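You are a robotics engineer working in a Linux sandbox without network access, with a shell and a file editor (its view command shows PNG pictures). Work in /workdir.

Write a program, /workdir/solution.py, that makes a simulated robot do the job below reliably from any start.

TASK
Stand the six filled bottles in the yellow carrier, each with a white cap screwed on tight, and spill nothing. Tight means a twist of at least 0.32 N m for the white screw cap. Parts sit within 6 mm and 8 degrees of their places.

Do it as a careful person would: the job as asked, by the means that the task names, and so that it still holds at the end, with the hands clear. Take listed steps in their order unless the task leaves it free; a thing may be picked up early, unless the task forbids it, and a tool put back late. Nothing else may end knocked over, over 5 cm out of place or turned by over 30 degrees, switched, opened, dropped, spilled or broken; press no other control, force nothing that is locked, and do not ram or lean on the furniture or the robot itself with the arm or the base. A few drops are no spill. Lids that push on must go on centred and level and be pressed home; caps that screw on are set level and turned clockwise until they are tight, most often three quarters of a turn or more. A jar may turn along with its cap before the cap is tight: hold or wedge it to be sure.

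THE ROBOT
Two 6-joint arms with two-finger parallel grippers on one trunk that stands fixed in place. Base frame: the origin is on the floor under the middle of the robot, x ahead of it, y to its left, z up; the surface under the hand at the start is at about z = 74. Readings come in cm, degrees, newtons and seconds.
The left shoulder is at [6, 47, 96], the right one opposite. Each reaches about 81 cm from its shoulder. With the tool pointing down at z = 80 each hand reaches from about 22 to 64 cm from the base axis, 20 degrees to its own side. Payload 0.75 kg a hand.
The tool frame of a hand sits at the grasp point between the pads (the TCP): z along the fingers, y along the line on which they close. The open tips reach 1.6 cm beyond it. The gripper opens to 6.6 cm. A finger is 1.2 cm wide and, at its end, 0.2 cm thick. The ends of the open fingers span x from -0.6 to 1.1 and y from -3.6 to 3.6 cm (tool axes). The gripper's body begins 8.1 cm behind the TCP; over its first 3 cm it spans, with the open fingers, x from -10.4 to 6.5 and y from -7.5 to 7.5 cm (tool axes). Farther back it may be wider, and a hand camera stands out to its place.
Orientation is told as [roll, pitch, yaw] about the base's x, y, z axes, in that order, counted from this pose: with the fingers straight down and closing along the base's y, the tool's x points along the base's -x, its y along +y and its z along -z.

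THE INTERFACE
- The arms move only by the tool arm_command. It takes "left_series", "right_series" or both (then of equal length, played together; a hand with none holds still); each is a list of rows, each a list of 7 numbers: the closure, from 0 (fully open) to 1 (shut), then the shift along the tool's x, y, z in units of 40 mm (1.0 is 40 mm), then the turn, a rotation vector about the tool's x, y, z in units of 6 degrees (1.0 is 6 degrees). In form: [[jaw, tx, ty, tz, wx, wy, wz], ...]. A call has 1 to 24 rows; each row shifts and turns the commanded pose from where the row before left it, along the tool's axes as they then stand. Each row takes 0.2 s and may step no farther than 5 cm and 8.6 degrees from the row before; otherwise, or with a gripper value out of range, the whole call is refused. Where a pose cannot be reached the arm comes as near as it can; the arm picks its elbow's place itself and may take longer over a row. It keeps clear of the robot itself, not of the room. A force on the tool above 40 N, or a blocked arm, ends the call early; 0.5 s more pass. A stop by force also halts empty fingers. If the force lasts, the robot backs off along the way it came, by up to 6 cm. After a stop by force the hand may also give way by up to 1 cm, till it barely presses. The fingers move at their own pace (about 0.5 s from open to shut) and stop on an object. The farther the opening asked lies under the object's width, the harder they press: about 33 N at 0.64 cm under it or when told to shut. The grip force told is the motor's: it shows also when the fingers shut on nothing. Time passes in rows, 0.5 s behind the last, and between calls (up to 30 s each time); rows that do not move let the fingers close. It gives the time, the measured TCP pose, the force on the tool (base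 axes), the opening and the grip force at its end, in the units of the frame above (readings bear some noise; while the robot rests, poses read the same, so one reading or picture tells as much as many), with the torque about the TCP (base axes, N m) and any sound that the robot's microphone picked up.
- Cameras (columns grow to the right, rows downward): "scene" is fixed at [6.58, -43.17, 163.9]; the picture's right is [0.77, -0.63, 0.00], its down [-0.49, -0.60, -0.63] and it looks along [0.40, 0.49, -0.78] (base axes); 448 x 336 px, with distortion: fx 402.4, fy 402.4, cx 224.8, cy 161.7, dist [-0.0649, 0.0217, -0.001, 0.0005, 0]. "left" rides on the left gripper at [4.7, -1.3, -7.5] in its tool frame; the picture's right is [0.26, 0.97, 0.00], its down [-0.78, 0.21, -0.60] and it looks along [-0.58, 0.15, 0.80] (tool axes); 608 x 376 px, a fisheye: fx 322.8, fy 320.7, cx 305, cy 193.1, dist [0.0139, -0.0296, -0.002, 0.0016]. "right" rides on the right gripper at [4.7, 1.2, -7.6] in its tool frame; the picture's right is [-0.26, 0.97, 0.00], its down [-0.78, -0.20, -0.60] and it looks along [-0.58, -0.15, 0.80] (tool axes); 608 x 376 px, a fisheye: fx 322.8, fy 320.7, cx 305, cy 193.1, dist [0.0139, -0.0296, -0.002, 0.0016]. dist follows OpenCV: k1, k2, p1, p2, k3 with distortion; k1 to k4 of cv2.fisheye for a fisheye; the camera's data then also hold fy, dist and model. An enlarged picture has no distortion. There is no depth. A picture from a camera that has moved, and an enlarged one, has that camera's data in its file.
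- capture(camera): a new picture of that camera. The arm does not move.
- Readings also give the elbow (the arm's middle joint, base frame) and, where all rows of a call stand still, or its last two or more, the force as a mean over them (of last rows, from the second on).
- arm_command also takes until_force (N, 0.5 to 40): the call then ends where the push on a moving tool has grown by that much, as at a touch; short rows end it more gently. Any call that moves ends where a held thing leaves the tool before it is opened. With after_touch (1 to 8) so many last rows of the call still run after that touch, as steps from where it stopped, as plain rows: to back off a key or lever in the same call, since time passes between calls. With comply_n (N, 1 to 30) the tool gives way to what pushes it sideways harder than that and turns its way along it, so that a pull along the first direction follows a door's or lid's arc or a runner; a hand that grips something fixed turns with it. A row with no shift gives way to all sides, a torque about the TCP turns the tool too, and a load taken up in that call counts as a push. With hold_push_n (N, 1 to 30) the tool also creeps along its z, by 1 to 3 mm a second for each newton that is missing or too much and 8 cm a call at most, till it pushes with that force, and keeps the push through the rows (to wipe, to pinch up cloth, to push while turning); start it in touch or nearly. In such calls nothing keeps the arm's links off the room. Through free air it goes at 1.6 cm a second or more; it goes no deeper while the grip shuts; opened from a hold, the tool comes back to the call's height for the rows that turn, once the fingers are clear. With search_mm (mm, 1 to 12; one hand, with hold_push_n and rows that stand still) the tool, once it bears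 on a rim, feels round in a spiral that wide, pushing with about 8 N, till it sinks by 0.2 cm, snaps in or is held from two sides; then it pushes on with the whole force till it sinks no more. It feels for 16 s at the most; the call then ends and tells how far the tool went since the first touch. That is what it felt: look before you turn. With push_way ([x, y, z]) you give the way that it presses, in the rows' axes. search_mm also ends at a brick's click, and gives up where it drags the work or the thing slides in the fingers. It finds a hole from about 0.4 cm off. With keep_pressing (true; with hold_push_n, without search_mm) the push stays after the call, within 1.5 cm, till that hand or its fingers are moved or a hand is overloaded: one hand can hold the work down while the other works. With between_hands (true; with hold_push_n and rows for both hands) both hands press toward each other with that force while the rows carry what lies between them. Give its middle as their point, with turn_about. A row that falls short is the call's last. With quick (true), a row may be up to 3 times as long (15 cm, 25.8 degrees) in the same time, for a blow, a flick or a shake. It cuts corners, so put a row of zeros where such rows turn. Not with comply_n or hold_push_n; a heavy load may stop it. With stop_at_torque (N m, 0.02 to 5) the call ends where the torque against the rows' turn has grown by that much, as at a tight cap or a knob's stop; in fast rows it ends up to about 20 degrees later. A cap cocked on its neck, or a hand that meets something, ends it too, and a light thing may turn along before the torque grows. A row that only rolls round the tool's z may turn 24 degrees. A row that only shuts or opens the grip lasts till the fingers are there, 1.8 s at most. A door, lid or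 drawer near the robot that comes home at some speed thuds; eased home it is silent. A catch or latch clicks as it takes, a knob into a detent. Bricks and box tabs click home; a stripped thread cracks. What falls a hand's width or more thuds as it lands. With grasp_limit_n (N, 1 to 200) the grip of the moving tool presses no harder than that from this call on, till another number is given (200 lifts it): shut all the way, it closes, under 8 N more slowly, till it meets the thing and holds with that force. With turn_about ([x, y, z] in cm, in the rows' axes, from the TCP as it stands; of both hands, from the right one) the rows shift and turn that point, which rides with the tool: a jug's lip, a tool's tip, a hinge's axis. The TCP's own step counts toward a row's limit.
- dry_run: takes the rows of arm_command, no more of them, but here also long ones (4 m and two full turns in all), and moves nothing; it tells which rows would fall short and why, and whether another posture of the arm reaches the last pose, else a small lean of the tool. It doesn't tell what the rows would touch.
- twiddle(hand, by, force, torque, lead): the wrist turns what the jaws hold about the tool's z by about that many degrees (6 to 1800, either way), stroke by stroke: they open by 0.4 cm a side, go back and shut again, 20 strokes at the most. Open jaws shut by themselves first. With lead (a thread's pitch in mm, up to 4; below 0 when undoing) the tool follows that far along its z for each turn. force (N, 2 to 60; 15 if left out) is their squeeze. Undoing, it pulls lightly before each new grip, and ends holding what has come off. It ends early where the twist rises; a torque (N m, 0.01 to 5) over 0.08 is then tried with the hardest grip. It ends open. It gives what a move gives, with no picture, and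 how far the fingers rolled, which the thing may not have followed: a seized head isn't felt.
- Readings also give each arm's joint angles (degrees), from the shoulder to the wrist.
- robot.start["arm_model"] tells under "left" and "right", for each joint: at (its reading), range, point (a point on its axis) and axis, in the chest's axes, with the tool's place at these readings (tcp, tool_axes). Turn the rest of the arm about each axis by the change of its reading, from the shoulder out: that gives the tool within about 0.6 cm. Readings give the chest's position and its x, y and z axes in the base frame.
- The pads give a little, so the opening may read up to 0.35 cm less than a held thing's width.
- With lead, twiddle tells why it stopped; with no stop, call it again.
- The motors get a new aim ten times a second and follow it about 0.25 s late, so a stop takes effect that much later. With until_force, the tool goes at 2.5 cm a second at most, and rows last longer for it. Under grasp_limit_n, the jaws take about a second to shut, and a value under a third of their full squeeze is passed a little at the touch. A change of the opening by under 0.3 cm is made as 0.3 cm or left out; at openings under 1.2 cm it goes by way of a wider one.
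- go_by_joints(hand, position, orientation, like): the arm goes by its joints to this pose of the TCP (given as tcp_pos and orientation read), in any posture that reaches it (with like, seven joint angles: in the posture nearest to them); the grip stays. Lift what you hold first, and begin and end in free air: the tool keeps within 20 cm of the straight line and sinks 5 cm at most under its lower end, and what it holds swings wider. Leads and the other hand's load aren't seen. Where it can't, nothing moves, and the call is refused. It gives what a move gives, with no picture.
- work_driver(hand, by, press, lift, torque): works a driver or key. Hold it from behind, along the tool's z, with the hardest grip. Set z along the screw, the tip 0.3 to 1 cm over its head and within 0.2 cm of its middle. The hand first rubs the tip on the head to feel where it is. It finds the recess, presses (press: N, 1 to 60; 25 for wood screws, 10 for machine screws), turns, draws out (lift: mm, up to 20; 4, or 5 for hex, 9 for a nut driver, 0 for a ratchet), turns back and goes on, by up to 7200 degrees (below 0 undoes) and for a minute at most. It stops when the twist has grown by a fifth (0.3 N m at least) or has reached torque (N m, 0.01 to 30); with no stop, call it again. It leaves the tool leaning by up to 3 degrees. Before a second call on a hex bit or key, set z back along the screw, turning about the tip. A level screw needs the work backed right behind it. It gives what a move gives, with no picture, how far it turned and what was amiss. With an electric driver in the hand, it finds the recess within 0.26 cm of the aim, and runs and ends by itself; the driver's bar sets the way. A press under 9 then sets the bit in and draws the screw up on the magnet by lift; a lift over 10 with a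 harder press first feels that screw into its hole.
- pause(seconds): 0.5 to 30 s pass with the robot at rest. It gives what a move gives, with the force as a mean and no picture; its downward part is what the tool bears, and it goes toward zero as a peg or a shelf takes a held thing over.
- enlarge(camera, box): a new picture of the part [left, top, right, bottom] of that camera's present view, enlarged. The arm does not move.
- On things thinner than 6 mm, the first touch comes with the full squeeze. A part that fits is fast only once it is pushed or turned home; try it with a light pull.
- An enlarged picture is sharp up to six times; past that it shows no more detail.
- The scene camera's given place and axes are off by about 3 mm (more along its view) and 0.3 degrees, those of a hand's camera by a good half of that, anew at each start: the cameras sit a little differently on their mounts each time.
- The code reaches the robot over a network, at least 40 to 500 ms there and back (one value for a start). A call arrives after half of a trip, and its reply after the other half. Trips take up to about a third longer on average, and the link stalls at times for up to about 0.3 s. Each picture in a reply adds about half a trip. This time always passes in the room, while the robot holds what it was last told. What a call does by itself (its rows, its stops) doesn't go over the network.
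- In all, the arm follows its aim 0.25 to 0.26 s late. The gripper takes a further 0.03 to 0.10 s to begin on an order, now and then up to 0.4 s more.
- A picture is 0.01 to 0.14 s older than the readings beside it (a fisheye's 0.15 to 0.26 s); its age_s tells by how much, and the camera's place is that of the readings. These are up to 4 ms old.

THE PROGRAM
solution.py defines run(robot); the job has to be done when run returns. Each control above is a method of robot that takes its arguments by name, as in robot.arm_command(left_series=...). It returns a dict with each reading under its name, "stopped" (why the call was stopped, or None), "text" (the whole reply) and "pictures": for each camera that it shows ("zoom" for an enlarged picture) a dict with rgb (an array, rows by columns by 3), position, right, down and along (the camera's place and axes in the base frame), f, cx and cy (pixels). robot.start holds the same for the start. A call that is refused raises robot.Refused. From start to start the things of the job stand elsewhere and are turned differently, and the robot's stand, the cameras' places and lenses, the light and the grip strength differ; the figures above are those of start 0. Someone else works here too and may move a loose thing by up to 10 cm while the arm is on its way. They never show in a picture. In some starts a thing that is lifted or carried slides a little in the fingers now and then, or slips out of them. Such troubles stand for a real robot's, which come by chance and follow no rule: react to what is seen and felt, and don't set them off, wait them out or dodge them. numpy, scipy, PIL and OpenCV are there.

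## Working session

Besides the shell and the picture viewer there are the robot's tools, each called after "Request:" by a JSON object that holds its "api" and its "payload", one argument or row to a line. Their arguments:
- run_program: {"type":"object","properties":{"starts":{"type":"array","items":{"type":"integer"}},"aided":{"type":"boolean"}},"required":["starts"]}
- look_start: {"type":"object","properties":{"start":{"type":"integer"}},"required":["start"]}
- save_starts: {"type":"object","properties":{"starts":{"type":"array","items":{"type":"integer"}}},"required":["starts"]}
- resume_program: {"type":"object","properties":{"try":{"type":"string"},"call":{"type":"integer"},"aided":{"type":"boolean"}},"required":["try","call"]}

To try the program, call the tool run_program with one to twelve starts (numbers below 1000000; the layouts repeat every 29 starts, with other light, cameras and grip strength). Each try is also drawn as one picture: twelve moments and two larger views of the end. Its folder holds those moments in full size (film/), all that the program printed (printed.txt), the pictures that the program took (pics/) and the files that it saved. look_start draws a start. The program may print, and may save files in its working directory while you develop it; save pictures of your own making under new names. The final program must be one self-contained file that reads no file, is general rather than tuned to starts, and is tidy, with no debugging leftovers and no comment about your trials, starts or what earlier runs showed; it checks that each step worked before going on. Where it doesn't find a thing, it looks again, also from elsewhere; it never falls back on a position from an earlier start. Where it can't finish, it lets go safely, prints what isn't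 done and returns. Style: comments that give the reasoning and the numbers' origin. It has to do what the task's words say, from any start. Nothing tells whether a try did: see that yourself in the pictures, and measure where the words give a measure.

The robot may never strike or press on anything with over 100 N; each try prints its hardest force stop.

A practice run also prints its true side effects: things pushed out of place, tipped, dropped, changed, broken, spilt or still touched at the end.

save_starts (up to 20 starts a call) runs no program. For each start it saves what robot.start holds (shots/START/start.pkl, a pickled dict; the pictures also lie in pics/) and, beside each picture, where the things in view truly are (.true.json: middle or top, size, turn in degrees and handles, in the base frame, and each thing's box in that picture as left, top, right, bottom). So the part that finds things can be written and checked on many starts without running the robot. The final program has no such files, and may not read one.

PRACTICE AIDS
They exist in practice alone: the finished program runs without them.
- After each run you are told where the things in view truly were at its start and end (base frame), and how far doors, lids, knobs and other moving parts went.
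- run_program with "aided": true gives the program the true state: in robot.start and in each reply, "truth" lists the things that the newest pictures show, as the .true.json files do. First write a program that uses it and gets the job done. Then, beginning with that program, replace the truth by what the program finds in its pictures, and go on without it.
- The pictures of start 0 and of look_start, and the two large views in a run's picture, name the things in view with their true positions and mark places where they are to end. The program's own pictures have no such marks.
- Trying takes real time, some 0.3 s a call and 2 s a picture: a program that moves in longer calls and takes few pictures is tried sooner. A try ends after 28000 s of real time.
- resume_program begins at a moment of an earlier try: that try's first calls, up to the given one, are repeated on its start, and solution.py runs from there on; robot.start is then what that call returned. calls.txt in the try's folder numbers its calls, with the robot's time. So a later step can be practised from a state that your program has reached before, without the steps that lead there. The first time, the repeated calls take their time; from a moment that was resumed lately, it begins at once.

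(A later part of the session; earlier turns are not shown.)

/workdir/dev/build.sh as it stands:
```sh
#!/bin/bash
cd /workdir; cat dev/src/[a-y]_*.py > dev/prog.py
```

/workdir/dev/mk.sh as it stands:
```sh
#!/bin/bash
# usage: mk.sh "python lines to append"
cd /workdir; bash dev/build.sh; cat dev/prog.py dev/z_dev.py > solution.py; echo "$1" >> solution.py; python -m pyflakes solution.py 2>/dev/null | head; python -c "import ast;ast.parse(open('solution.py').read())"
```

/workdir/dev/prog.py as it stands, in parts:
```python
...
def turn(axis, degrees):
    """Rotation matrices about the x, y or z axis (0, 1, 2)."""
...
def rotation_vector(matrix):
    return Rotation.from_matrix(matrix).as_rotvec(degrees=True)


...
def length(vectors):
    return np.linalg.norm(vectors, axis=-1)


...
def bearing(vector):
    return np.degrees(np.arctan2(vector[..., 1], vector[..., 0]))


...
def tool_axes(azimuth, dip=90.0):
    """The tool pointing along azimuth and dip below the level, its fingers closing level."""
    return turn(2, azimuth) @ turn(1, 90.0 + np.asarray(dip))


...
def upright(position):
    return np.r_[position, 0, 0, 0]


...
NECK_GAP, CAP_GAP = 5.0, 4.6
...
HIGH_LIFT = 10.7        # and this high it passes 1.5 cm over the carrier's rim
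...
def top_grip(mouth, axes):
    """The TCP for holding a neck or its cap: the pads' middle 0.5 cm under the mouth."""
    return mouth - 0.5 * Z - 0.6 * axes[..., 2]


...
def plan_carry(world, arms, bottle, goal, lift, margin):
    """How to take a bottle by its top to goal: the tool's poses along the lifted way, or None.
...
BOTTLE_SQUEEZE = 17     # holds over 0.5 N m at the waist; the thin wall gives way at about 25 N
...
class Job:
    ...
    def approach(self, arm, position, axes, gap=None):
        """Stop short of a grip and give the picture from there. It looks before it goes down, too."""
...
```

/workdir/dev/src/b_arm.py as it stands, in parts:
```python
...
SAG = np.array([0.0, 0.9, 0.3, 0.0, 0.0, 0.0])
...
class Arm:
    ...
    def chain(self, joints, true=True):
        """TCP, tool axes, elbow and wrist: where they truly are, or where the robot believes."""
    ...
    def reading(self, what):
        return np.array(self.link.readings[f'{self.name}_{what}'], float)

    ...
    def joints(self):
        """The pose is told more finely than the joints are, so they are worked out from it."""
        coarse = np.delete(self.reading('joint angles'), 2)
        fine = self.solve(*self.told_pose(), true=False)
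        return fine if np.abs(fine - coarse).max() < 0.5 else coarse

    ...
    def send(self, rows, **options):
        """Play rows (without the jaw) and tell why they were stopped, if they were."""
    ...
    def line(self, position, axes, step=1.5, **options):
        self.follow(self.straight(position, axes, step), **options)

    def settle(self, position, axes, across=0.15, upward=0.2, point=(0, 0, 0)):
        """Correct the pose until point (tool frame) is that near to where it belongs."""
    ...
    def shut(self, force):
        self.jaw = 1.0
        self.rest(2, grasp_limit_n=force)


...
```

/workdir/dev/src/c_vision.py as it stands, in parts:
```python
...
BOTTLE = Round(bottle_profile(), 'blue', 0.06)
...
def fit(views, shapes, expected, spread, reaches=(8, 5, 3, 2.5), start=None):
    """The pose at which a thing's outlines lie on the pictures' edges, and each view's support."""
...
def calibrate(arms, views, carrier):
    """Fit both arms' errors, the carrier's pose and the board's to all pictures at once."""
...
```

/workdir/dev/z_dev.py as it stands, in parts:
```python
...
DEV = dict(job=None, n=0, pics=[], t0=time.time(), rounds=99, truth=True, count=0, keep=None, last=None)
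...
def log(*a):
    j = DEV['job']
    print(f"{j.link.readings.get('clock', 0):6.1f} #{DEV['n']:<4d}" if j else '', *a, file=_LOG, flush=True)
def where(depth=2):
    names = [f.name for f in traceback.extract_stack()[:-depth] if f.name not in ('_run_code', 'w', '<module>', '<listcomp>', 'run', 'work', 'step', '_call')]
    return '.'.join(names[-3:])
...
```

```bash
cd /workdir; cat > dev/sh.sh <<'EOF'
#!/bin/bash
# sh.sh run from to : compact log
awk -v a=$2 -v b=$3 '{n=substr($2,2)+0; if(n>=a&&n<=b)print}' /workdir/runs/$1/log.txt | sed -E 's/\.follow\.send//; s/  +/ /g; s/\[ /[/g; s/ 0\. 0\. 0\. \]/]/g; s/; the commanded pose is now the measured one//; s/ [0-9]+s$//' | cut -c1-${4:-230}
EOF
chmod +x dev/sh.sh; dev/sh.sh 013_start1 124 195
```

```text
 242.2 #124 line l 1 p [44.92 17.15 104.13] z [-0.01 0. -1. ] q [38.4 29. 52.5 -2.3 97.2 149.3] F [0.5 0.2 -0.7] Tz -0.02 -0.03 gap 2.97 33.4
 243.2 #126 LOOK 27 _run_module_as_main.cap_bottle.set_cap left
 243.2 #126 FIT _run_module_as_main.cap_bottle.set_cap BORE [45.35 15.53 98.4] moved [-0.13 0.17 0.] sup [0.81] bottle [45.62 15.39 86.7 ] top 98.4 tilt 0 yaw -92.0
 243.2 #126 FIT _run_module_as_main.cap_bottle.set_cap HELD_CAP [44.78 17.22 103.86] moved [-0.16 0.06 -0.02] sup [0.52] ew cap [45.12 17.19 103.2 ] top 103.9 tilt 1 yaw -69.0
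 244.7 #127 line l 4 p [45.43 15.58 101.98] z [0. 0. -1.] q [39.6 31.8 52. -2.7 94.7 150.5] F [-1.8 2.1 -0.7] Tz 0.01 0.0 gap 2.97 33.1
 245.9 #128 line l 3 p [45.55 15.39 100.77] z [0. -0. -1.] q [39.7 32. 54. -2.5 92.3 150.7] F [-0.9 2.7 -0.5] Tz -0.04 0.02 gap 2.97 32.5
 246.7 #129 line l 1 p [45.44 15.49 100.75] z [-0.01 0. -1. ] q [39.6 32. 54. -2.5 92.8 150.7] F [0.2 -0.5 -0.5] Tz -0.01 -0.02 gap 2.97 33.1
 247.9 #130 line l 3 p [45.68 15.36 99.98] z [0. -0.01 -1. ] q [39.4 31.9 55.6 -2.1 90.5 150.1] F [4. -3.3 1.4] Tz 0.01 0.0 gap 2.97 32.6
 250.1 #131 set_cap.rest.send l 8 {'hold_push_n': 5} p [45.61 15.37 99.55] z [0.01 -0.02 -1. ] q [39.4 31.1 57.8 -1.9 88.5 150. ] F [0.9 -2.7 5.4] Tz 0.02 0.0 gap 2.98 32.8
 250.1 #132 TRUTH set bottle [45.62 15.29 86.7 ] top 98.5 tilt 1 yaw -94.0 | ew cap [45.72 15.39 98.4 ] top 99.1 tilt 1 yaw -67.0
 250.1 #132 >> screw
 254.9 #133 screw.roll.send l 21 {'hold_push_n': 5, 'stop_at_torque': 0.15} p [45.58 15.26 99.25] z [0.02 -0.03 -1. ] q [39.5 30.5 59.4 -1.9 86.7 -89.4] F [0.9 -1.8 10.6] Tz 0.04 -0.1 gap 2.98 33.1
 258.1 #134 screw.roll.send l 13 {'hold_push_n': 5, 'stop_at_torque': 0.15} p [45.56 15.26 99.17] z [0.02 -0.03 -1. ] q [39.5 30.3 59.9 -1.9 86.2 -165.2] F [-1.2 0.9 3.4] Tz 0.02 0.01 gap 2.98 33.2
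 259.1 #135 open.rest.send l 1 p [45.68 15.42 98.98] z [0.02 -0.03 -1. ] q [39.3 30.5 59.9 -1.9 86.2 -165.3] F [-1.4 1.5 0.2] Tz 0.0 0.05 gap 4.58 0.2
 261.8 #136 wind_back.roll.send l 11 p [45.7 15.54 98.84] z [0.02 -0.02 -1. ] q [39.3 30.6 60. -2.1 86.3 73.8] F [-0.3 0.5 0.6] Tz -0.02 0.01 gap 4.58 0.0
 262.6 #137 line l 1 p [45.53 15.17 98.27] z [-0.01 0.01 -1. ] q [39.9 33. 57. -2.7 89.3 75. ] F [-2.9 2.7 -1.9] Tz -0.04 0.0 gap 4.58 0.1
 263.4 #138 line l 1 p [45.82 15.38 98.8 ] z [-0.01 0. -1. ] q [39.4 32.9 56.3 -2.3 89.8 74.1] F [1.3 -1.1 -0.7] Tz 0.03 0.02 gap 4.58 0.0
 264.2 #139 line l 1 p [45.49 15.12 99.42] z [0. -0. -1.] q [39.9 32. 56.6 -2.4 89.6 74.4] F [4. -2.8 1.3] Tz 0.01 -0.01 gap 4.58 0.0
 264.9 #140 line l 1 p [45.55 15.23 99.12] z [0. -0. -1.] q [39.8 32.1 57.1 -2.5 89.2 74.3] F [0. 0. 0.5] Tz 0.0 -0.01 gap 4.58 0.0
 266.1 #141 shut.rest.send l 2 {'grasp_limit_n': 200} p [45.5 15.31 99.14] z [0. 0. -1.] q [39.8 32. 57.1 -2.6 89.4 74.3] F [-1.1 -0.3 1.5] Tz 0.03 -0.03 gap 3.02 32.6
 268.1 #142 screw.roll.send l 24 {'hold_push_n': 5, 'stop_at_torque': 0.15} p [45.55 15.27 99.12] z [0.01 0. -1. ] q [39.8 31.9 57.4 -2.8 88.9 43.1] F [3.1 -2. 6.1] Tz -0.28 0.22 gap 3.01 32.8 ['stopped in row 7 (left hand): the t
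 269.2 #143 cap_bottle.screw.send l 3 p [45.5 15.31 99.12] z [0.01 0. -1. ] q [39.8 31.8 57.5 -2.8 89. 42.7] F [-0.7 -0.1 0.6] Tz 0.08 -0.13 gap 3.01 33.1
 270.4 #144 cap_bottle.screw.send l 3 p [45.51 15.32 99.13] z [0.01 0. -1. ] q [39.9 31.9 57.4 -2.9 89.1 41. ] F [-0.9 0.1 -0.7] Tz 0.28 -0.34 gap 3.01 33.0
 271.6 #145 cap_bottle.screw.send l 3 p [45.51 15.33 99.13] z [0. 0. -1.] q [39.8 31.8 57.4 -2.8 89.1 38.2] F [-0.2 0.4 -0.9] Tz 0.32 -0.32 gap 3.01 32.9
 272.8 #146 cap_bottle.screw.send l 3 p [45.49 15.34 99.13] z [0. 0. -1.] q [39.8 31.8 57.5 -2.7 89.1 35.7] F [-1.5 -0.1 -2.1] Tz 0.31 -0.32 gap 3.0 33.3
 273.9 #147 cap_bottle.screw.send l 3 p [45.48 15.2 99.09] z [0.01 0. -1. ] q [39.9 31.9 57.4 -2.7 89. 31.9] F [3.2 -3. 6.5] Tz 0.26 -0.21 gap 3.0 32.7
 275.1 #148 cap_bottle.screw.send l 3 p [45.38 15.12 99.09] z [0. 0. -1.] q [40.1 31.8 57.5 -2.7 89. 29.3] F [0.9 -2.5 2.5] Tz 0.28 -0.28 gap 3.0 32.2
 276.3 #149 cap_bottle.screw.send l 3 p [45.37 15.11 99.08] z [0. 0. -1.] q [40.1 31.9 57.5 -2.6 89. 26.8] F [0.4 -1.9 2.3] Tz 0.33 -0.34 gap 3.0 32.5
 277.5 #150 cap_bottle.screw.send l 3 p [45.36 15.11 99.08] z [0. 0. -1.] q [40.1 31.9 57.5 -2.7 89. 23.8] F [1.2 -2.5 0.8] Tz 0.37 -0.31 gap 3.0 33.1
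 278.6 #151 cap_bottle.screw.send l 3 p [45.36 15.13 99.08] z [0. 0. -1.] q [40.1 31.8 57.6 -2.7 88.9 20.5] F [0.2 -0.4 0.6] Tz 0.31 -0.33 gap 3.0 33.4
 279.8 #152 cap_bottle.screw.send l 3 p [45.35 15.14 99.08] z [0. 0. -1.] q [40.1 31.8 57.6 -2.7 89. 18.3] F [-1.1 -0.9 -0.7] Tz 0.46 -0.34 gap 2.98 33.4
 281.0 #153 cap_bottle.screw.send l 3 p [45.35 15.19 99.1 ] z [0. 0. -1.] q [40. 31.8 57.5 -2.7 89.2 15.9] F [-1.7 -0.2 -1.1] Tz 0.5 -0.46 gap 2.97 32.5
 281.0 #154 TRUTH screwed bottle [45.42 15.29 86.7 ] top 98.4 tilt 0 yaw -102.0 | ew cap [45.52 15.29 98. ] top 98.7 tilt 0 yaw -76.0
 282.0 #155 open.rest.send l 1 p [45.45 15.21 99.07] z [0.01 0. -1. ] q [40. 31.8 57.6 -2.8 88.9 12.4] F [1.9 -1.8 1.9] Tz 0.01 -0.01 gap 4.56 0.0
 283.4 #156 line l 4 p [45.35 15.31 105.6 ] z [0.01 -0. -1. ] q [40. 33.4 42.2 -2.8 102.1 12.1] F [-3.6 3.4 -1.8] Tz -0.02 0.01 gap 4.56 0.2
 286.4 #157 glide l 12 p [29.49 40.42 122.59] z [0.31 -0.13 -0.94] q [14.8 -25.7 84.5 0.3 100.3 15.1] F [1. -1. 2.3] Tz 0.01 0.03 gap 4.56 0.1
 287.4 #158 open.rest.send r 1 p [45.56 15.4 88.77] z [0.85 0.49 -0.17] q [68. 64.7 48. -106.9 35.7 116.5] F [1.5 1.9 -0.4] Tz 0.01 0.0 gap 6.59 0.1
 288.8 #159 line r 4 p [40.58 12.19 89.78] z [0.86 0.49 -0.17] q [71.7 52.9 70.5 -115.7 42.4 130. ] F [1.2 4.2 -1.9] Tz 0.05 0.01 gap 6.59 0.0
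 294.3 #160 glide r 24 p [46.18 -34.72 119.71] z [0.64 -0.31 -0.7 ] q [35.5 -3.6 79.8 -42.4 78.3 58. ] F [2. 1.2 1.1] Tz -0.02 0.0 gap 6.59 0.1
 297.1 #161 glide r 11 p [29.43 -40.53 122.69] z [0.32 0.15 -0.94] q [13.5 -26.3 84.8 1.1 100. 14.3] F [2. 0.7 1.7] Tz -0.03 0.04 gap 6.59 0.0
 297.1 #161 >> stow
 297.1 #161 >> carry [45.3 15.5 98.4] [57.8 3.3 98.9]
 300.8 #162 glide l 15 p [42.38 20.14 104.63] z [0.43 -0.67 -0.61] q [27. -5.8 115.2 47.4 31. -66.7] F [0.6 0.9 0.5] Tz -0.05 -0.02 gap 4.56 0.2
 301.8 #163 open.rest.send l 1 p [42.32 20.03 104.58] z [0.43 -0.67 -0.61] q [27.3 -5.8 115.3 47. 30.8 -66.4] F [-0.4 0. 0.1] Tz -0.01 0.0 gap 4.97 0.0
 302.8 #164 glide l 2 p [42.64 19.86 102.25] z [0.4 -0.66 -0.64] q [27.2 -2.9 115.8 48.6 30.3 -67.7] F [0.5 0.4 2.3] Tz -0.04 -0.05 gap 4.97 0.1
 303.8 #166 LOOK 28 stow.carry.approach left
 303.8 #166 CHECK [0.95 0.88 0.81 0.78] [0.78 0.81 0.44 0.56]
 303.8 #166 FIT _run_module_as_main.stow.carry CAPPED_BOTTLE [45.4 15.1 98.4] moved [0.05 -0.43 0.] sup [0.38] bottle [45.32 15.19 86.7 ] top 98.4 tilt 0 yaw -99.0
 305.7 #167 line l 6 p [44.98 15.51 98.11] z [0.39 -0.65 -0.65] q [31.8 7.8 110.3 51.7 24.3 -69.2] F [-1.6 2.5 0.3] Tz -0.07 -0.01 gap 4.97 0.0
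 306.5 #168 line l 1 p [45.34 15.52 98.34] z [0.4 -0.66 -0.64] q [31.5 8. 109.9 52.5 24.3 -70.3] F [-1.5 0.8 -0.3] Tz 0.06 0.02 gap 4.97 0.0
 307.4 #169 line l 1 p [45.13 15.41 98.35] z [0.4 -0.66 -0.64] q [31.8 7.9 110. 52.2 24.3 -69.9] F [2.6 -0.7 -0.7] Tz -0.07 -0.02 gap 4.97 0.1
 309.1 #170 shut.rest.send l 2 {'grasp_limit_n': 200} p [45.04 15.42 98.36] z [0.4 -0.66 -0.64] q [31.8 7.7 110.3 52.6 24.3 -70.4] F [1.6 -1.4 -0.2] Tz 0.07 0.0 gap 3.02 33.0
 312.6 #171 line l 15 p [45.16 16.04 108.7 ] z [0.39 -0.64 -0.67] q [31.1 1.8 96.1 29.6 40.7 -43.6] F [1. -0.9 -7.6] Tz 0.04 -0.02 gap 3.02 32.7
 313.4 #172 line l 1 p [45.27 15.91 109.26] z [0.4 -0.65 -0.64] q [31.2 1.3 96.5 30.6 39.2 -44.5] F [3.1 -1.8 -5.2] Tz -0.04 0.0 gap 3.02 32.9
 317.2 #173 carry l 16 p [57.37 3.63 109.07] z [0.48 -0.59 -0.64] q [38.1 37.7 41.8 10.4 50.6 -15.8] F [-4.7 3.8 -7.6] Tz -0.01 -0.02 gap 3.02 33.2
 317.2 #173 >> aim_at_cell [45.3 15.5 98.4] [57.8 3.3 98.9]
 320.2 #174 glide r 12 p [41.24 -10.06 109.29] z [0.22 0.18 -0.96] q [48.4 21.1 56.7 -5.3 84.4 -5.2] F [-2.3 -3.1 -1.7] Tz 0.01 -0.02 gap 6.59 0.1
 321.3 #176 LOOK 29 aim_at_cell.look_over.look_from right
 321.3 #176 FIT carry.lower_into_cell.aim_at_cell CARRIER [54.11 -3.96 75. 0. 0. -0.02] moved [-0.01 0.05 0. 0. 0. -0.03] sup [0.78] 
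 321.3 #176 FIT carry.lower_into_cell.aim_at_cell CAPPED_BOTTLE [57.51 3.45 109.22 -0.44 -0.77 0. ] moved [-0.15 0.17 0.04 -0.44 -0.77 0. ] sup [0.67] bottle [57.82 3.3 97.5 ] top 109.2 tilt 1 yaw -91.0
 321.3 #176 AIM (array([57.62, 3.53, 98.75]), array([0.32, -0.18, -0. ]))
 323.6 #177 line l 7 p [57.68 3.48 103.8 ] z [0.48 -0.58 -0.66] q [38.2 38. 50.8 11.4 42.7 -17.6] F [7.7 -6.1 -4.7] Tz -0.01 -0.01 gap 3.02 33.0
 324.9 #178 line l 4 p [57.44 3.52 99.57] z [0.47 -0.57 -0.67] q [38.3 38.1 58.4 13.4 35.5 -20.4] F [11.4 -8.8 -6.8] Tz -0.04 -0.02 gap 3.02 32.9
 325.9 #179 line l 1 p [57.61 3.53 98.9 ] z [0.48 -0.59 -0.65] q [38.1 38.1 60.4 15.4 32.6 -22.7] F [10.8 -9.4 -6.6] Tz 0.01 -0.02 gap 3.02 33.3
 326.8 #180 line l 1 p [57.72 3.59 98.92] z [0.49 -0.58 -0.65] q [38.2 38.1 60.3 14.1 32.4 -21.6] F [9.5 -7.8 -9.6] Tz -0.03 0.0 gap 3.02 32.9
 327.6 #181 line l 1 p [57.53 3.42 99.03] z [0.48 -0.59 -0.65] q [38.3 38. 60.5 15.4 32.4 -22.8] F [9.7 -7.6 -8.8] Tz 0.0 0.02 gap 3.02 32.9
 328.7 #182 line l 1 p [57.53 3.67 98.9 ] z [0.48 -0.58 -0.66] q [38. 38. 60.3 15.6 33.3 -22.8] F [0. -0.1 -2.9] Tz 0.03 0.01 gap 3.02 32.5 ['stops so far: 1', 'stopped in row 1 (left hand): the arm was blocked']
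 332.2 #183 line l 13 p [57.36 3.42 106.73] z [0.47 -0.57 -0.67] q [38.4 38.9 43.1 9.8 50.2 -15.5] F [-2.1 1.5 -5.4] Tz -0.01 -0.01 gap 3.02 33.2 ['stops so far: 1']
 333.3 #184 line l 2 p [57.75 3.53 107.29] z [0.48 -0.58 -0.66] q [38.2 38.9 42.6 9.6 49.6 -15.2] F [2.5 -2.3 -7. ] Tz 0.01 -0.02 gap 3.02 32.6 ['stops so far: 1']
 334.4 #185 line l 2 p [57.64 3.51 107.58] z [0.47 -0.58 -0.66] q [38. 38.8 42.2 10.6 50.1 -16. ] F [5.2 -3.4 -6.2] Tz -0.02 -0.03 gap 3.02 32.6 ['stops so far: 1']
 335.2 #186 line l 1 p [57.57 3.5 107.64] z [0.48 -0.58 -0.66] q [38.2 38.8 42. 9.8 50.4 -15.3] F [7.1 -6.7 -6.8] Tz 0.02 0.0 gap 3.02 32.9 ['stops so far: 1']
 335.9 #187 line l 1 p [57.76 3.45 107.91] z [0.49 -0.58 -0.65] q [38.2 38.8 41.9 9.9 49.6 -15.6] F [13.9 -11.5 -4.1] Tz 0.0 -0.01 gap 3.02 33.1 ['stops so far: 1']
 337.0 #188 line l 1 p [57.62 3.69 107.44] z [0.47 -0.57 -0.67] q [38.1 38.8 42.3 9.9 50.6 -15.7] F [-2.2 1.7 -5.1] Tz -0.01 -0.01 gap 3.02 32.7 ['stops so far: 2', 'stopped in row 1 (left hand): the arm was blocked']
 337.0 #188 TROUBLE carry the left arm was stopped: stopped in row 1 (left hand): the arm was blocked
 337.0 #188 TROUBLE stow the left arm was stopped: stopped in row 1 (left hand): the arm was blocked
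 337.0 #188 TROUBLE step the left arm was stopped: stopped in row 1 (left hand): the arm was blocked
 337.0 #188 >> survey
 337.8 #189 open.rest.send r 1 p [41.32 -9.98 109.36] z [0.22 0.18 -0.96] q [48.4 21.1 56.6 -5.4 84.2 -5.2] F [-0.2 0.2 0.7] Tz 0.01 0.01 gap 6.59 0.1 ['stops so far: 2']
 340.8 #190 glide r 12 p [29.33 -40.51 122.55] z [0.31 0.14 -0.94] q [14.3 -26.3 85.1 0.3 100.2 14.7] F [2.3 0.4 2.5] Tz 0.01 0.0 gap 6.59 0.0 ['stops so far: 2']
 342.1 #191 glide l 14 p [56.88 8.89 98.95] z [0.34 -0.42 -0.84] q [35. 38.7 51.9 8. 56.7 -11.1] F [-2.6 1.9 -3. ] Tz 0.02 -0.01 gap 3.02 32.8 ['stops so far: 3', 'stopped in row 4 (left hand): the arm was blocked']
 342.1 #191 TROUBLE survey the left arm was stopped: stopped in row 4 (left hand): the arm was blocked
 342.1 #191 Traceback (most recent call last):
```

View /workdir/runs/013_start1/film.png

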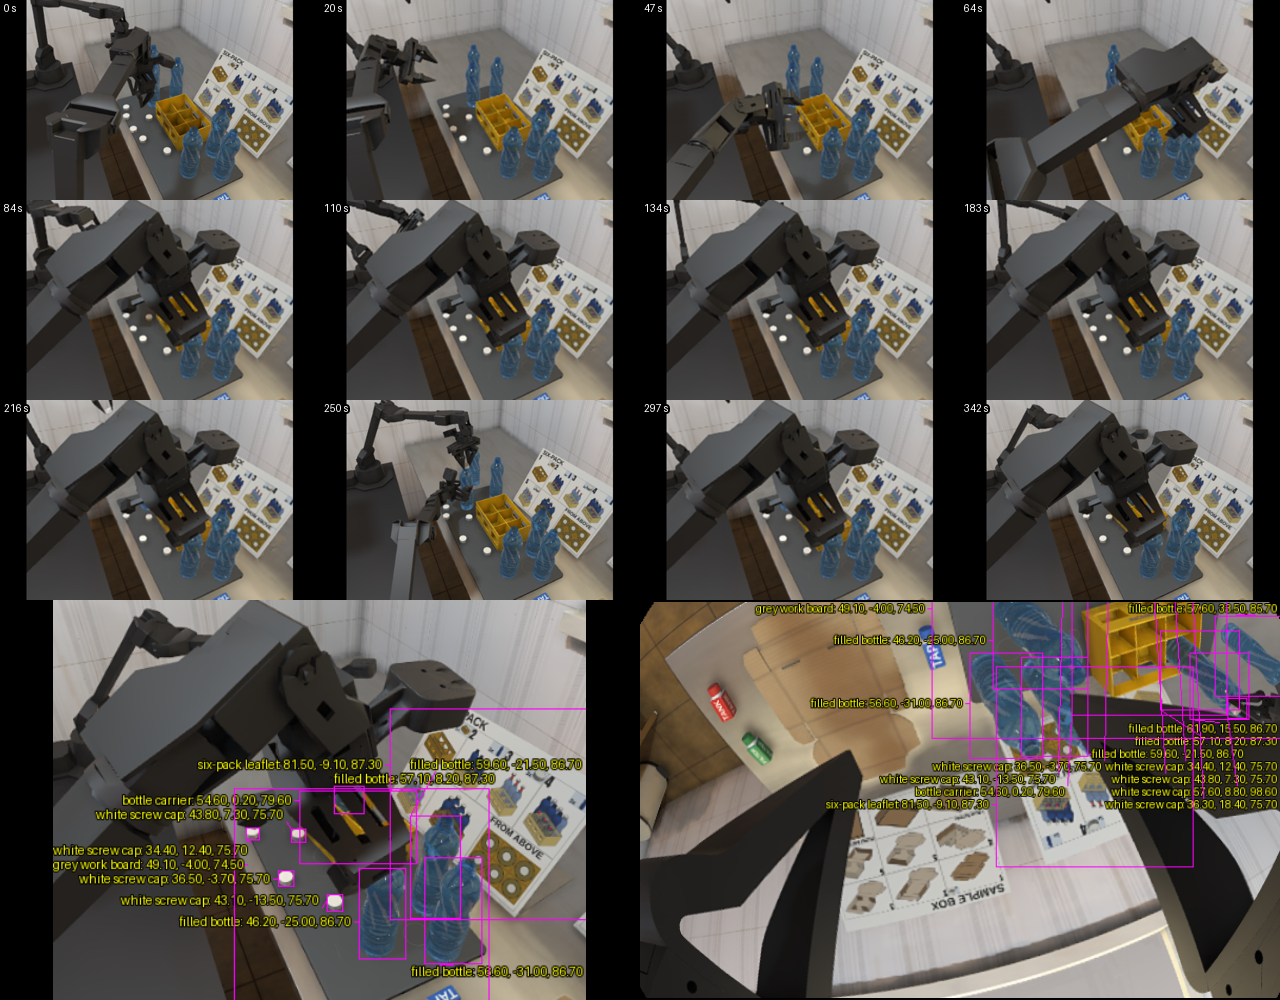

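```bash
cd /workdir; sed -i "s/'_run_code', 'w',/'_run_code', '_run_module_as_main', '_run_module_code', 'run_path', 'w',/" dev/z_dev.py; sed -i 's/s\/\\.follow\\.send\/\/;/s\/\\.follow\\.send\/\/; s\/_run_module_as_main.\/\/; s\/ .{2}stops so far: [0-9]+.{2}$\/\/;/' dev/sh.sh; grep -nE "TROUBLE|>>|STOCK" runs/013_start10/log.txt | cut -c1-150 | tail -40
```

```text
57: 170.3 #75   STOCK True [54.61 -8.67 75.    0.    0.    0.35] bottles [[46.9, -34.4, 98.4], [59.5, 8.9, 98.4], [60.8, -24.5, 98.4], [59.5, -35.1, 9
58: 170.3 #75   >> step
59: 170.3 #75   >> carry [48.4 16.7 98.4] [45.6 16.7 98.4]
78: 216.4 #92   >> cap_bottle
79: 216.4 #92   >> take_cap [40.6  1.6 76.4]
98: 245.3 #109  >> hold [45.6 16.7 98.4]
114: 267.4 #122  >> set_cap
128: 283.8 #134  >> screw
153: 332.2 #158  >> stow
154: 332.2 #158  >> carry [46.1 16.1 98.4] [58.2 -1.4 98.9]
163: 342.1 #165  TROUBLE carry the bottle is not where it was
164: 342.1 #165  TROUBLE stow the bottle is not where it was
165: 342.1 #165  TROUBLE step the bottle is not where it was
166: 342.1 #165  >> survey
187: 384.8 #192  STOCK True [54.62 -8.66 75.    0.    0.    0.3 ] bottles [[59.4, 8.8, 98.4], [46.9, -34.4, 98.4], [60.7, -24.4, 98.4], [58.2, 20.8, 9
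188: 384.8 #192  >> step
189: 384.8 #192  >> stow
190: 384.8 #192  >> carry [46.2 16.1 98.4] [58.2 -1.3 98.9]
199: 397.9 #199  TROUBLE carry the bottle is not where it was
200: 397.9 #199  TROUBLE stow the bottle is not where it was
201: 397.9 #199  TROUBLE step the bottle is not where it was
202: 397.9 #199  >> survey
223: 440.3 #226  STOCK True [54.62 -8.66 75.    0.    0.    0.34] bottles [[59.4, 8.8, 98.4], [46.9, -34.4, 98.4], [60.8, -24.4, 98.4], [59.5, -35.1, 
224: 440.3 #226  >> step
225: 440.3 #226  >> stow
226: 440.3 #226  >> carry [46.2 16.1 98.4] [58.2 -1.3 98.9]
247: 473.8 #245  >> aim_at_cell [46.2 16.1 98.4] [58.2 -1.3 98.9]
262: 494.6 #257  TROUBLE carry the left arm was stopped: stopped in row 3 (left hand): the force on the tool passed its limit at 48 N (the readings ar
263: 494.6 #257  TROUBLE stow the left arm was stopped: stopped in row 3 (left hand): the force on the tool passed its limit at 48 N (the readings are
264: 494.6 #257  TROUBLE step the left arm was stopped: stopped in row 3 (left hand): the force on the tool passed its limit at 48 N (the readings are
265: 494.6 #257  >> survey
287: 542.4 #286  STOCK False [ 44.36   1.7   75.     0.     0.   -31.46] bottles [[60.8, -24.4, 98.4], [59.5, -35.1, 98.4], [46.9, -34.4, 98.4], [58.2
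325: 673.2 #337  STOCK False [ 46.56   5.27  75.     0.     0.   -31.57] bottles [[60.8, -24.5, 98.4], [46.9, -34.4, 98.4], [59.5, -35.1, 98.4], [58.2
326: 673.2 #337  >> step
327: 673.2 #337  >> put_cap [41.5 20.5 76.4]
332: 690.3 #341  TROUBLE put_cap the left arm was stopped: stopped in row 4 (left hand): the force on the tool passed its limit at 54 N (the readings 
333: 690.3 #341  TROUBLE step the left arm was stopped: stopped in row 4 (left hand): the force on the tool passed its limit at 54 N (the readings are
334: 690.3 #341  >> survey
354: 731.4 #367  STOCK False [ 46.64   4.73  75.     0.     0.   -33.3 ] bottles [[60.8, -24.5, 98.4], [59.5, -35.1, 98.4], [46.9, -34.4, 98.4], [58.3
392: 861.7 #418  STOCK False [ 46.65   4.7   75.     0.     0.   -33.25] bottles [[60.8, -24.5, 98.4], [58.2, 20.9, 98.4], [59.5, -35.1, 98.4], [46.9,
```

```bash
cd /workdir; for s in 3 7; do echo == $s; grep -n "carry\|stow" runs/013_start$s/log.txt | grep ">>" | cut -c1-100; done
```

```text
== 3
57: 153.4 #72   >> carry [33.5  1.1 98.4] [33.  -6.2 98.4]
153: 305.2 #157  >> stow
154: 305.2 #157  >> carry [33.5 -6.1 98.4] [54.2  0.8 98.9]
== 7
57: 156.5 #72   >> carry [42.6 22.  98.4] [42.  19.2 98.4]
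154: 312.7 #158  >> stow
155: 312.7 #158  >> carry [42.3 19.4 98.4] [48.   3.1 98.9]
224: 481.9 #238  >> stow
225: 481.9 #238  >> carry [41.  18.5 98.4] [48.   3.1 98.9]
311: 692.3 #335  >> carry [49.3 13.3 98.4] [44.2 15.2 98.4]
```

```bash
cd /workdir; dev/sh.sh 013_start10 234 258 250 | grep -v CHECK; echo; dev/sh.sh 013_start3 164 186 | grep -v CHECK
```

```text
 455.6 #234 line l 5 p [45.04 16.25 97.87] z [0.82 -0.26 -0.51] q [48.8 6.6 118.3 -90.6 24.6 106. ] F [-1.4 0.9 1. ] Tz 0.06 -0.01 gap 4.99 0.0
 456.6 #235 line l 1 p [45.37 16.27 98.3 ] z [0.83 -0.26 -0.5 ] q [48.5 6.6 117.7 -90. 24.6 104.9] F [0.3 0.6 -2.5] Tz 0.03 0.03 gap 4.99 0.1
 458.0 #236 shut.rest.send l 2 {'grasp_limit_n': 200} p [45.4 16.24 98.43] z [0.83 -0.26 -0.5 ] q [48.5 6.5 117.7 -90.7 24.5 105.9] F [0.8 -0.1 -0.6] Tz 0.02 0.0 gap 3.0 33.1
 461.8 #237 line l 15 p [45.63 16.28 108.49] z [0.81 -0.25 -0.53] q [48.1 -0.8 104.5 -51.9 31.9 61.6] F [0.3 -0.4 -6.7] Tz -0.07 -0.02 gap 3.0 32.5
 462.9 #238 line l 1 p [45.71 16.22 109.27] z [0.83 -0.27 -0.5 ] q [47.9 -1.5 105.1 -54.3 30.1 64.8] F [2.8 -3. -4.7] Tz 0.07 -0.02 gap 3.0 33.3
 467.6 #239 carry l 20 p [57.79 -0.96 108.55] z [0.72 -0.46 -0.51] q [46.4 40.4 42.4 -18.2 38.6 19.2] F [-4.4 4. -6.9] Tz -0.03 0.01 gap 3.0 32.7
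 468.6 #240 line l 1 p [57.83 -1.28 108.35] z [0.73 -0.47 -0.5 ] q [46.4 40.5 43.1 -18.2 37. 19.4] F [2.5 -3.2 -5.5] Tz 0.01 0.0 gap 3.0 32.9
 469.6 #241 line l 1 p [57.86 -1.12 108.25] z [0.72 -0.47 -0.51] q [46.3 40.6 42.9 -18. 37.6 19.3] F [3.3 -3.6 -5.6] Tz -0.03 0.0 gap 3.0 33.0
 470.7 #242 line l 1 p [57.92 -1.06 108.53] z [0.73 -0.46 -0.5 ] q [46.4 40.5 42.5 -18.5 37.8 20. ] F [6.4 -7.8 -4.5] Tz 0.01 -0.01 gap 3.0 32.7
 471.6 #243 line l 1 p [57.76 -1.24 108.05] z [0.72 -0.47 -0.51] q [46.4 40.5 43.2 -17.8 37.3 19. ] F [8.7 -8.6 -4.1] Tz 0.04 0.01 gap 3.0 33.3
 472.6 #244 line l 1 p [57.82 -1.03 108.5 ] z [0.72 -0.47 -0.51] q [46.3 40.4 42.6 -17.8 38.1 19.2] F [2.9 -3.9 -6.2] Tz -0.02 -0.03 gap 3.0 32.7
 473.8 #245 line l 1 p [57.88 -1.17 108.78] z [0.73 -0.47 -0.5 ] q [46.4 40.4 42.6 -18.7 37.4 20.3] F [8.2 -10. -4.1] Tz 0.03 0.01 gap 3.0 32.8
 473.8 #245 >> aim_at_cell [46.2 16.1 98.4] [58.2 -1.3 98.9]
 476.9 #246 glide r 11 p [41.76 -14.57 109.43] z [0.22 0.19 -0.96] q [41.7 13.6 67.2 0.7 82.5 -9.5] F [-2.4 -1.6 -1.3] Tz -0.02 0.04 gap 6.59 0.0
 478.2 #248 LOOK 48 aim_at_cell.look_over.look_from right
 478.2 #248 FIT carry.lower_into_cell.aim_at_cell CARRIER [54.53 -8.71 75. 0. 0. 0.04] moved [-0.09 -0.05 0. 0. 0. -0.3 ] sup [0.7] 
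 478.2 #248 FIT carry.lower_into_cell.aim_at_cell CAPPED_BOTTLE [58.33 -1.61 108.84 -0.99 0.9 0. ] moved [0.01 -0.16 -0.14 -0.99 0.9 0. ] sup [0.74] bottle [58.37 -1.75 97. ] top 108.8 tilt 2 yaw -22.0
 478.2 #248 AIM (array([57.73, -0.96, 98.84]), array([-0.37, -0.4 , -0. ]))
 479.7 #249 line l 1 p [58.17 -0.7 108.39] z [0.73 -0.46 -0.5 ] q [45.9 40.1 43.5 -18. 37. 19. ] F [10.3 -9.8 -4.5] Tz -0.04 0.01 gap 3.0 33.0
 480.6 #250 line l 1 p [58.15 -0.59 108.15] z [0.72 -0.47 -0.51] q [45.7 40.1 43.8 -17.3 37.2 18.7] F [11.3 -12.2 -4.7] Tz 0.02 0.02 gap 3.0 32.9
 481.6 #251 line l 1 p [58.22 -0.55 108.25] z [0.72 -0.47 -0.51] q [45.7 40. 43.8 -17.5 37.1 18.9] F [7.9 -7.4 -7.3] Tz -0.02 -0.03 gap 3.0 32.8
 482.6 #252 line l 1 p [58.16 -0.63 108.33] z [0.73 -0.47 -0.51] q [45.8 40. 43.7 -17.7 37.1 18.6] F [10.1 -10.7 -6.6] Tz 0.01 0.03 gap 3.0 33.2
 484.1 #253 line l 1 p [58.07 -0.65 107.76] z [0.72 -0.46 -0.52] q [45.8 40.2 44. -17.3 37.4 18.8] F [-2.4 2.7 -6.1] Tz 0.01 -0.01 gap 3.0 32.9 ['stops so far: 1', 'stopped in row 1 (left hand): the arm was blocked']
 485.3 #254 line l 2 p [57.89 -0.89 108.63] z [0.73 -0.46 -0.51] q [46.2 40.2 42.8 -18.2 37.9 19.4] F [-3.6 5.2 -7. ] Tz 0.0 -0.01 gap 3.0 32.8 ['stops so far: 1']
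 490.1 #255 bring_back l 20 p [46.05 16.39 108.1 ] z [0.83 -0.26 -0.49] q [47.5 -0.7 106.5 -57.6 28.9 68.3] F [2.9 -2.2 -5.3] Tz -0.04 0.0 gap 3.0 33.8 ['stops so far: 1']
 493.4 #256 line l 12 p [44.62 13.97 106.47] z [0.86 -0.35 -0.36] q [50.9 0.4 113.8 -90. 24.5 100.6] F [-6.5 -2.2 34.3] Tz -0.07 0.01 gap 3.0 32.5 ['stops so far: 1']
 494.6 #257 line l 6 p [44.41 13.76 106.41] z [0.86 -0.35 -0.36] q [51.3 0.5 113.8 -89.8 24.7 100. ] F [-1.8 -1.4 2.3] Tz 0.08 -0.01 gap 2.96 33.0 ['stops so far: 2, the hardest at 48 N', 'stopped in row 3 (left hand): the force on the tool passed it
 494.6 #257 TROUBLE carry the left arm was stopped: stopped in row 3 (left hand): the force on the tool passed its limit at 48 N (the readings are from after the stop)
 494.6 #257 TROUBLE stow the left arm was stopped: stopped in row 3 (left hand): the force on the tool passed its limit at 48 N (the readings are from after the stop)
 494.6 #257 TROUBLE step the left arm was stopped: stopped in row 3 (left hand): the force on the tool passed its limit at 48 N (the readings are from after the stop)
 494.6 #257 >> survey
 495.6 #258 open.rest.send r 1 p [41.85 -14.49 109.53] z [0.22 0.19 -0.96] q [41.7 13.9 66.5 0.8 83. -9.7] F [-0.6 -1.7 -0.6] Tz 0.01 0.04 gap 6.59 0.0 ['stops so far: 2, the hardest at 48 N']

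 316.6 #164 shut.rest.send l 2 {'grasp_limit_n': 200} p [33.73 -5.27 98.32] z [0.35 -0.68 -0.64] q [61.8 20.2 91.4 1.5 21.5 -3.1] F [-1.2 1. 1.5] Tz 0.04 -0.01 gap 2.96 28.0
 320.4 #165 line l 15 p [33.28 -5.59 108.07] z [0.34 -0.65 -0.68] q [62.6 17.1 75.7 -0.8 42.8 0.4] F [0.2 -1.3 -6.7] Tz -0.04 -0.02 gap 2.96 28.4
 321.3 #166 line l 1 p [33.29 -5.67 109.21] z [0.36 -0.68 -0.64] q [62.7 16. 76.5 -1.1 40.5 0.7] F [1.4 -5. -4.6] Tz -0.03 0.0 gap 2.96 27.8
 325.9 #167 carry l 20 p [53.84 1.12 109.42] z [0.55 -0.54 -0.64] q [43.5 32.6 49.7 0.6 50.7 -0.7] F [-3.4 3.5 -6.9] Tz -0.03 -0.01 gap 2.96 27.7
 327.0 #168 line l 1 p [53.8 0.89 109.07] z [0.55 -0.53 -0.64] q [43.9 32.9 49.7 -0.3 50.3 0.3] F [0.4 0.2 -5. ] Tz -0.02 -0.02 gap 2.96 27.9
 327.0 #168 >> aim_at_cell [33.5 -6.1 98.4] [54.2 0.8 98.9]
 329.8 #169 glide r 11 p [37.88 -12.75 109.69] z [0.22 0.18 -0.96] q [48.7 10.3 71.7 -3. 82.3 -2.6] F [-2. -2.6 -0.8] Tz 0.01 -0.03 gap 4.63 0.0
 331.1 #171 LOOK 28 aim_at_cell.look_over.look_from right
 331.1 #171 FIT carry.lower_into_cell.aim_at_cell CARRIER [50.56 0.85 75. 0. 0. -0.24] moved [0.03 0.05 0. 0. 0. 0.05] sup [0.79] 
 331.1 #171 FIT carry.lower_into_cell.aim_at_cell CAPPED_BOTTLE [53.73 0.72 109.02 -2.03 0.2 0. ] moved [-0.4 0.14 -0.17 -2.03 0.2 0. ] sup [0.68] bottle [53.82 0.38 97.2 ] top 109.0 tilt 2 yaw -148.0
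 331.1 #171 AIM (array([54.28, 1.01, 98.95]), array([-0.08, -0.83, -0. ]))
 332.2 #172 line l 1 p [54.56 1.81 108.55] z [0.55 -0.53 -0.65] q [42.7 33. 50.3 0.4 50.3 -1.3] F [2.6 -3.4 -5.4] Tz -0.03 0.0 gap 2.96 28.2
 333.1 #173 line l 1 p [54.38 1.79 108.76] z [0.55 -0.53 -0.65] q [42.7 32.5 50.8 0.8 50.1 -1.7] F [4.9 -4.3 -4.4] Tz 0.01 -0.01 gap 2.96 28.0
 335.0 #174 line l 6 p [54.31 1.67 105.84] z [0.55 -0.53 -0.64] q [42.9 31.8 57.9 0.5 43.2 -1.7] F [4. -4.5 -4.1] Tz 0.01 -0.05 gap 2.96 28.2
 337.1 #175 line l 7 p [54.25 1.83 102.49] z [0.56 -0.54 -0.63] q [42.9 31.5 65.2 0.7 35.4 -1.2] F [-0.8 -0.2 -3.9] Tz -0.01 0.01 gap 2.96 27.8
 338.6 #176 line l 4 p [54.36 1.25 99.95] z [0.55 -0.53 -0.64] q [43.3 33.9 65.4 0.1 33.9 -1.3] F [-0.6 -1. -3.1] Tz 0.0 -0.04 gap 2.96 27.7
 339.4 #177 line l 1 p [54.41 1.08 99.46] z [0.55 -0.53 -0.65] q [43.3 34.5 65.2 0.3 33.7 -1. ] F [-3.2 3.5 -6.1] Tz 0.0 -0.03 gap 2.96 28.3
 341.1 #178 line l 5 p [54.4 0.77 98.76] z [0.56 -0.53 -0.63] q [43.7 34.9 66.4 -1.1 31.1 0.1] F [0.3 1.3 -1.3] Tz -0.01 0.0 gap 2.96 28.0
 342.5 #179 open.rest.send l 1 p [54.4 0.73 98.76] z [0.56 -0.53 -0.63] q [43.8 34.9 66.4 -1.5 30.9 0.1] F [-1. 1. 0.2] Tz 0.01 0.0 gap 4.97 0.1
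 344.0 #180 line l 4 p [51.13 3.84 102.77] z [0.57 -0.54 -0.62] q [43.7 23.5 78.3 -0.7 29.8 0.2] F [3.2 -2.3 0.2] Tz 0.01 0.02 gap 4.97 0.1
 344.0 #181 TRUTH carried bottle [54.42 0.48 87.2 ] top 98.9 tilt 0 yaw -148.0 | ew cap [54.42 0.48 98.5 ] top 99.2 tilt 0 yaw -75.0
 344.0 #181 >> survey
 345.3 #182 open.rest.send r 1 p [38.12 -12.53 109.81] z [0.23 0.19 -0.95] q [48.7 10.4 71.4 -3. 81.6 -2.6] F [0.8 -0.4 0.8] Tz 0.02 0.01 gap 6.6 0.1
 348.1 #183 glide r 11 p [30.58 -40.68 122.6 ] z [0.35 0.1 -0.93] q [15. -26.3 85.5 -0.2 99.9 14.9] F [0.7 0.1 1.4] Tz 0.02 -0.03 gap 6.6 0.0
 349.2 #184 open.rest.send l 1 p [51.06 3.98 102.73] z [0.57 -0.54 -0.62] q [43.7 23.2 78.7 -1.1 29.7 0.6] F [1.8 -0.4 -0.6] Tz 0.02 -0.01 gap 6.58 0.0
 352.9 #185 glide l 15 p [31.17 40.41 122.99] z [0.4 -0.13 -0.91] q [13.4 -26.7 85.7 1.2 99.4 14. ] F [1.8 -0.4 2.4] Tz -0.02 0.01 gap 6.58 0.1
 355.5 #186 glide r 10 p [33.88 -39.52 118.74] z [0.06 0.08 -0.99] q [12.9 -12. 78.9 3.8 109.7 -49.9] F [-2. -0.3 -1.9] Tz 0.02 0.03 gap 6.6 0.1
```

```bash
cd /workdir; cat > dev/x8.py <<'EOF'

def _exp(self, plan):
    arm = plan.arm
    raise Enough
def _work(self):
    self.calibrate()
    w = self.world
    best = None
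    for b in sorted(w.bottles, key=lambda b: b[0]):
        for arm in (self.arms if DEV['side'](self) else self.arms[::-1]):
            spots = [np.r_[b[0] - 1.0, b[1], b[2]]]
            p = plan_carry(w, [arm], b, spots[0], HIGH_LIFT, 1.0)
            if p and abs(arm.chain(p.path[0])[1][2, 2] + 0.64) < 0.1: best = p; break
        if best: break
    p = best; arm = p.arm; axes = arm.chain(p.path[0])[1]
    view = self.approach(arm, top_grip(p.bottle, axes), axes, NECK_GAP)
    pose, sup = fit([view], [BOTTLE], upright(p.bottle), [0.3, 0.3, 0, 0, 0, 0], (14, 8, 4, 2.5))
    pos = top_grip(pose[:3], axes); arm.line(pos, axes, 1.2); arm.settle(pos, axes); arm.shut(BOTTLE_SQUEEZE)
    arm.line(pos + 28 * Z, axes, 1.2)
    dip = np.degrees(np.arcsin(-axes[2, 2]))
    az = bearing(w.carrier[:3] - arm.shoulder); d = turn(2, az)[:, 0]; ax = tool_axes(az, dip)
    P = lambda r, z: np.r_[(arm.shoulder + r * d)[:2], z]
    arm.line(P(50, pos[2] + 28), ax, 1.2)
    arm.line(P(56, 126), ax, 1.2)
    # over the carrier's far row, where nothing stands
    r0 = length((w.carrier[:3] - arm.shoulder)[:2])
    log('EXP', arm.name, dip, r0)
    arm.line(P(r0, 118), ax, 1.2)
    def raw(dq):
        q = arm.joints - SAG; p_, a_ = arm.chain(np.array([q, q + dq]), true=False)[:2]
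        arm.send([np.r_[a_[0].T @ (p_[1] - p_[0]) / 4, rotation_vector(a_[0].T @ a_[1]) / 6], np.zeros(6), np.zeros(6)])
    for r in DEV['rs']:
        if r < r0 - 4: continue
        try: arm.line(P(r, 111), ax, 1.0)
        except Trouble as t: log('T', t); break
        q0 = arm.joints; out = []
        for k in range(5):
            raw(np.array([0, -1., 0, 0, 0, 0])); out.append((round(float(arm.joints[1] - q0[1]), 2), round(float(arm.reading('force') @ d), 1)))
        for k in range(5):
            raw(np.array([0, 1., 0, 0, 0, 0])); out.append((round(float(arm.joints[1] - q0[1]), 2), round(float(arm.reading('force') @ d), 1)))
        print(arm.name, r, q0[[1, 2, 4]].round(1), out)
    arm.line(P(r0, 125), ax, 1.2)
    raise Enough
Job.work = _work
DEV['side'] = lambda j: j.world.carrier[1] < -5
DEV['rs'] = (58, 61, 64, 66, 68, 70)
EOF
bash dev/mk.sh "$(cat dev/x8.py)"
```

```text
(no output)
```

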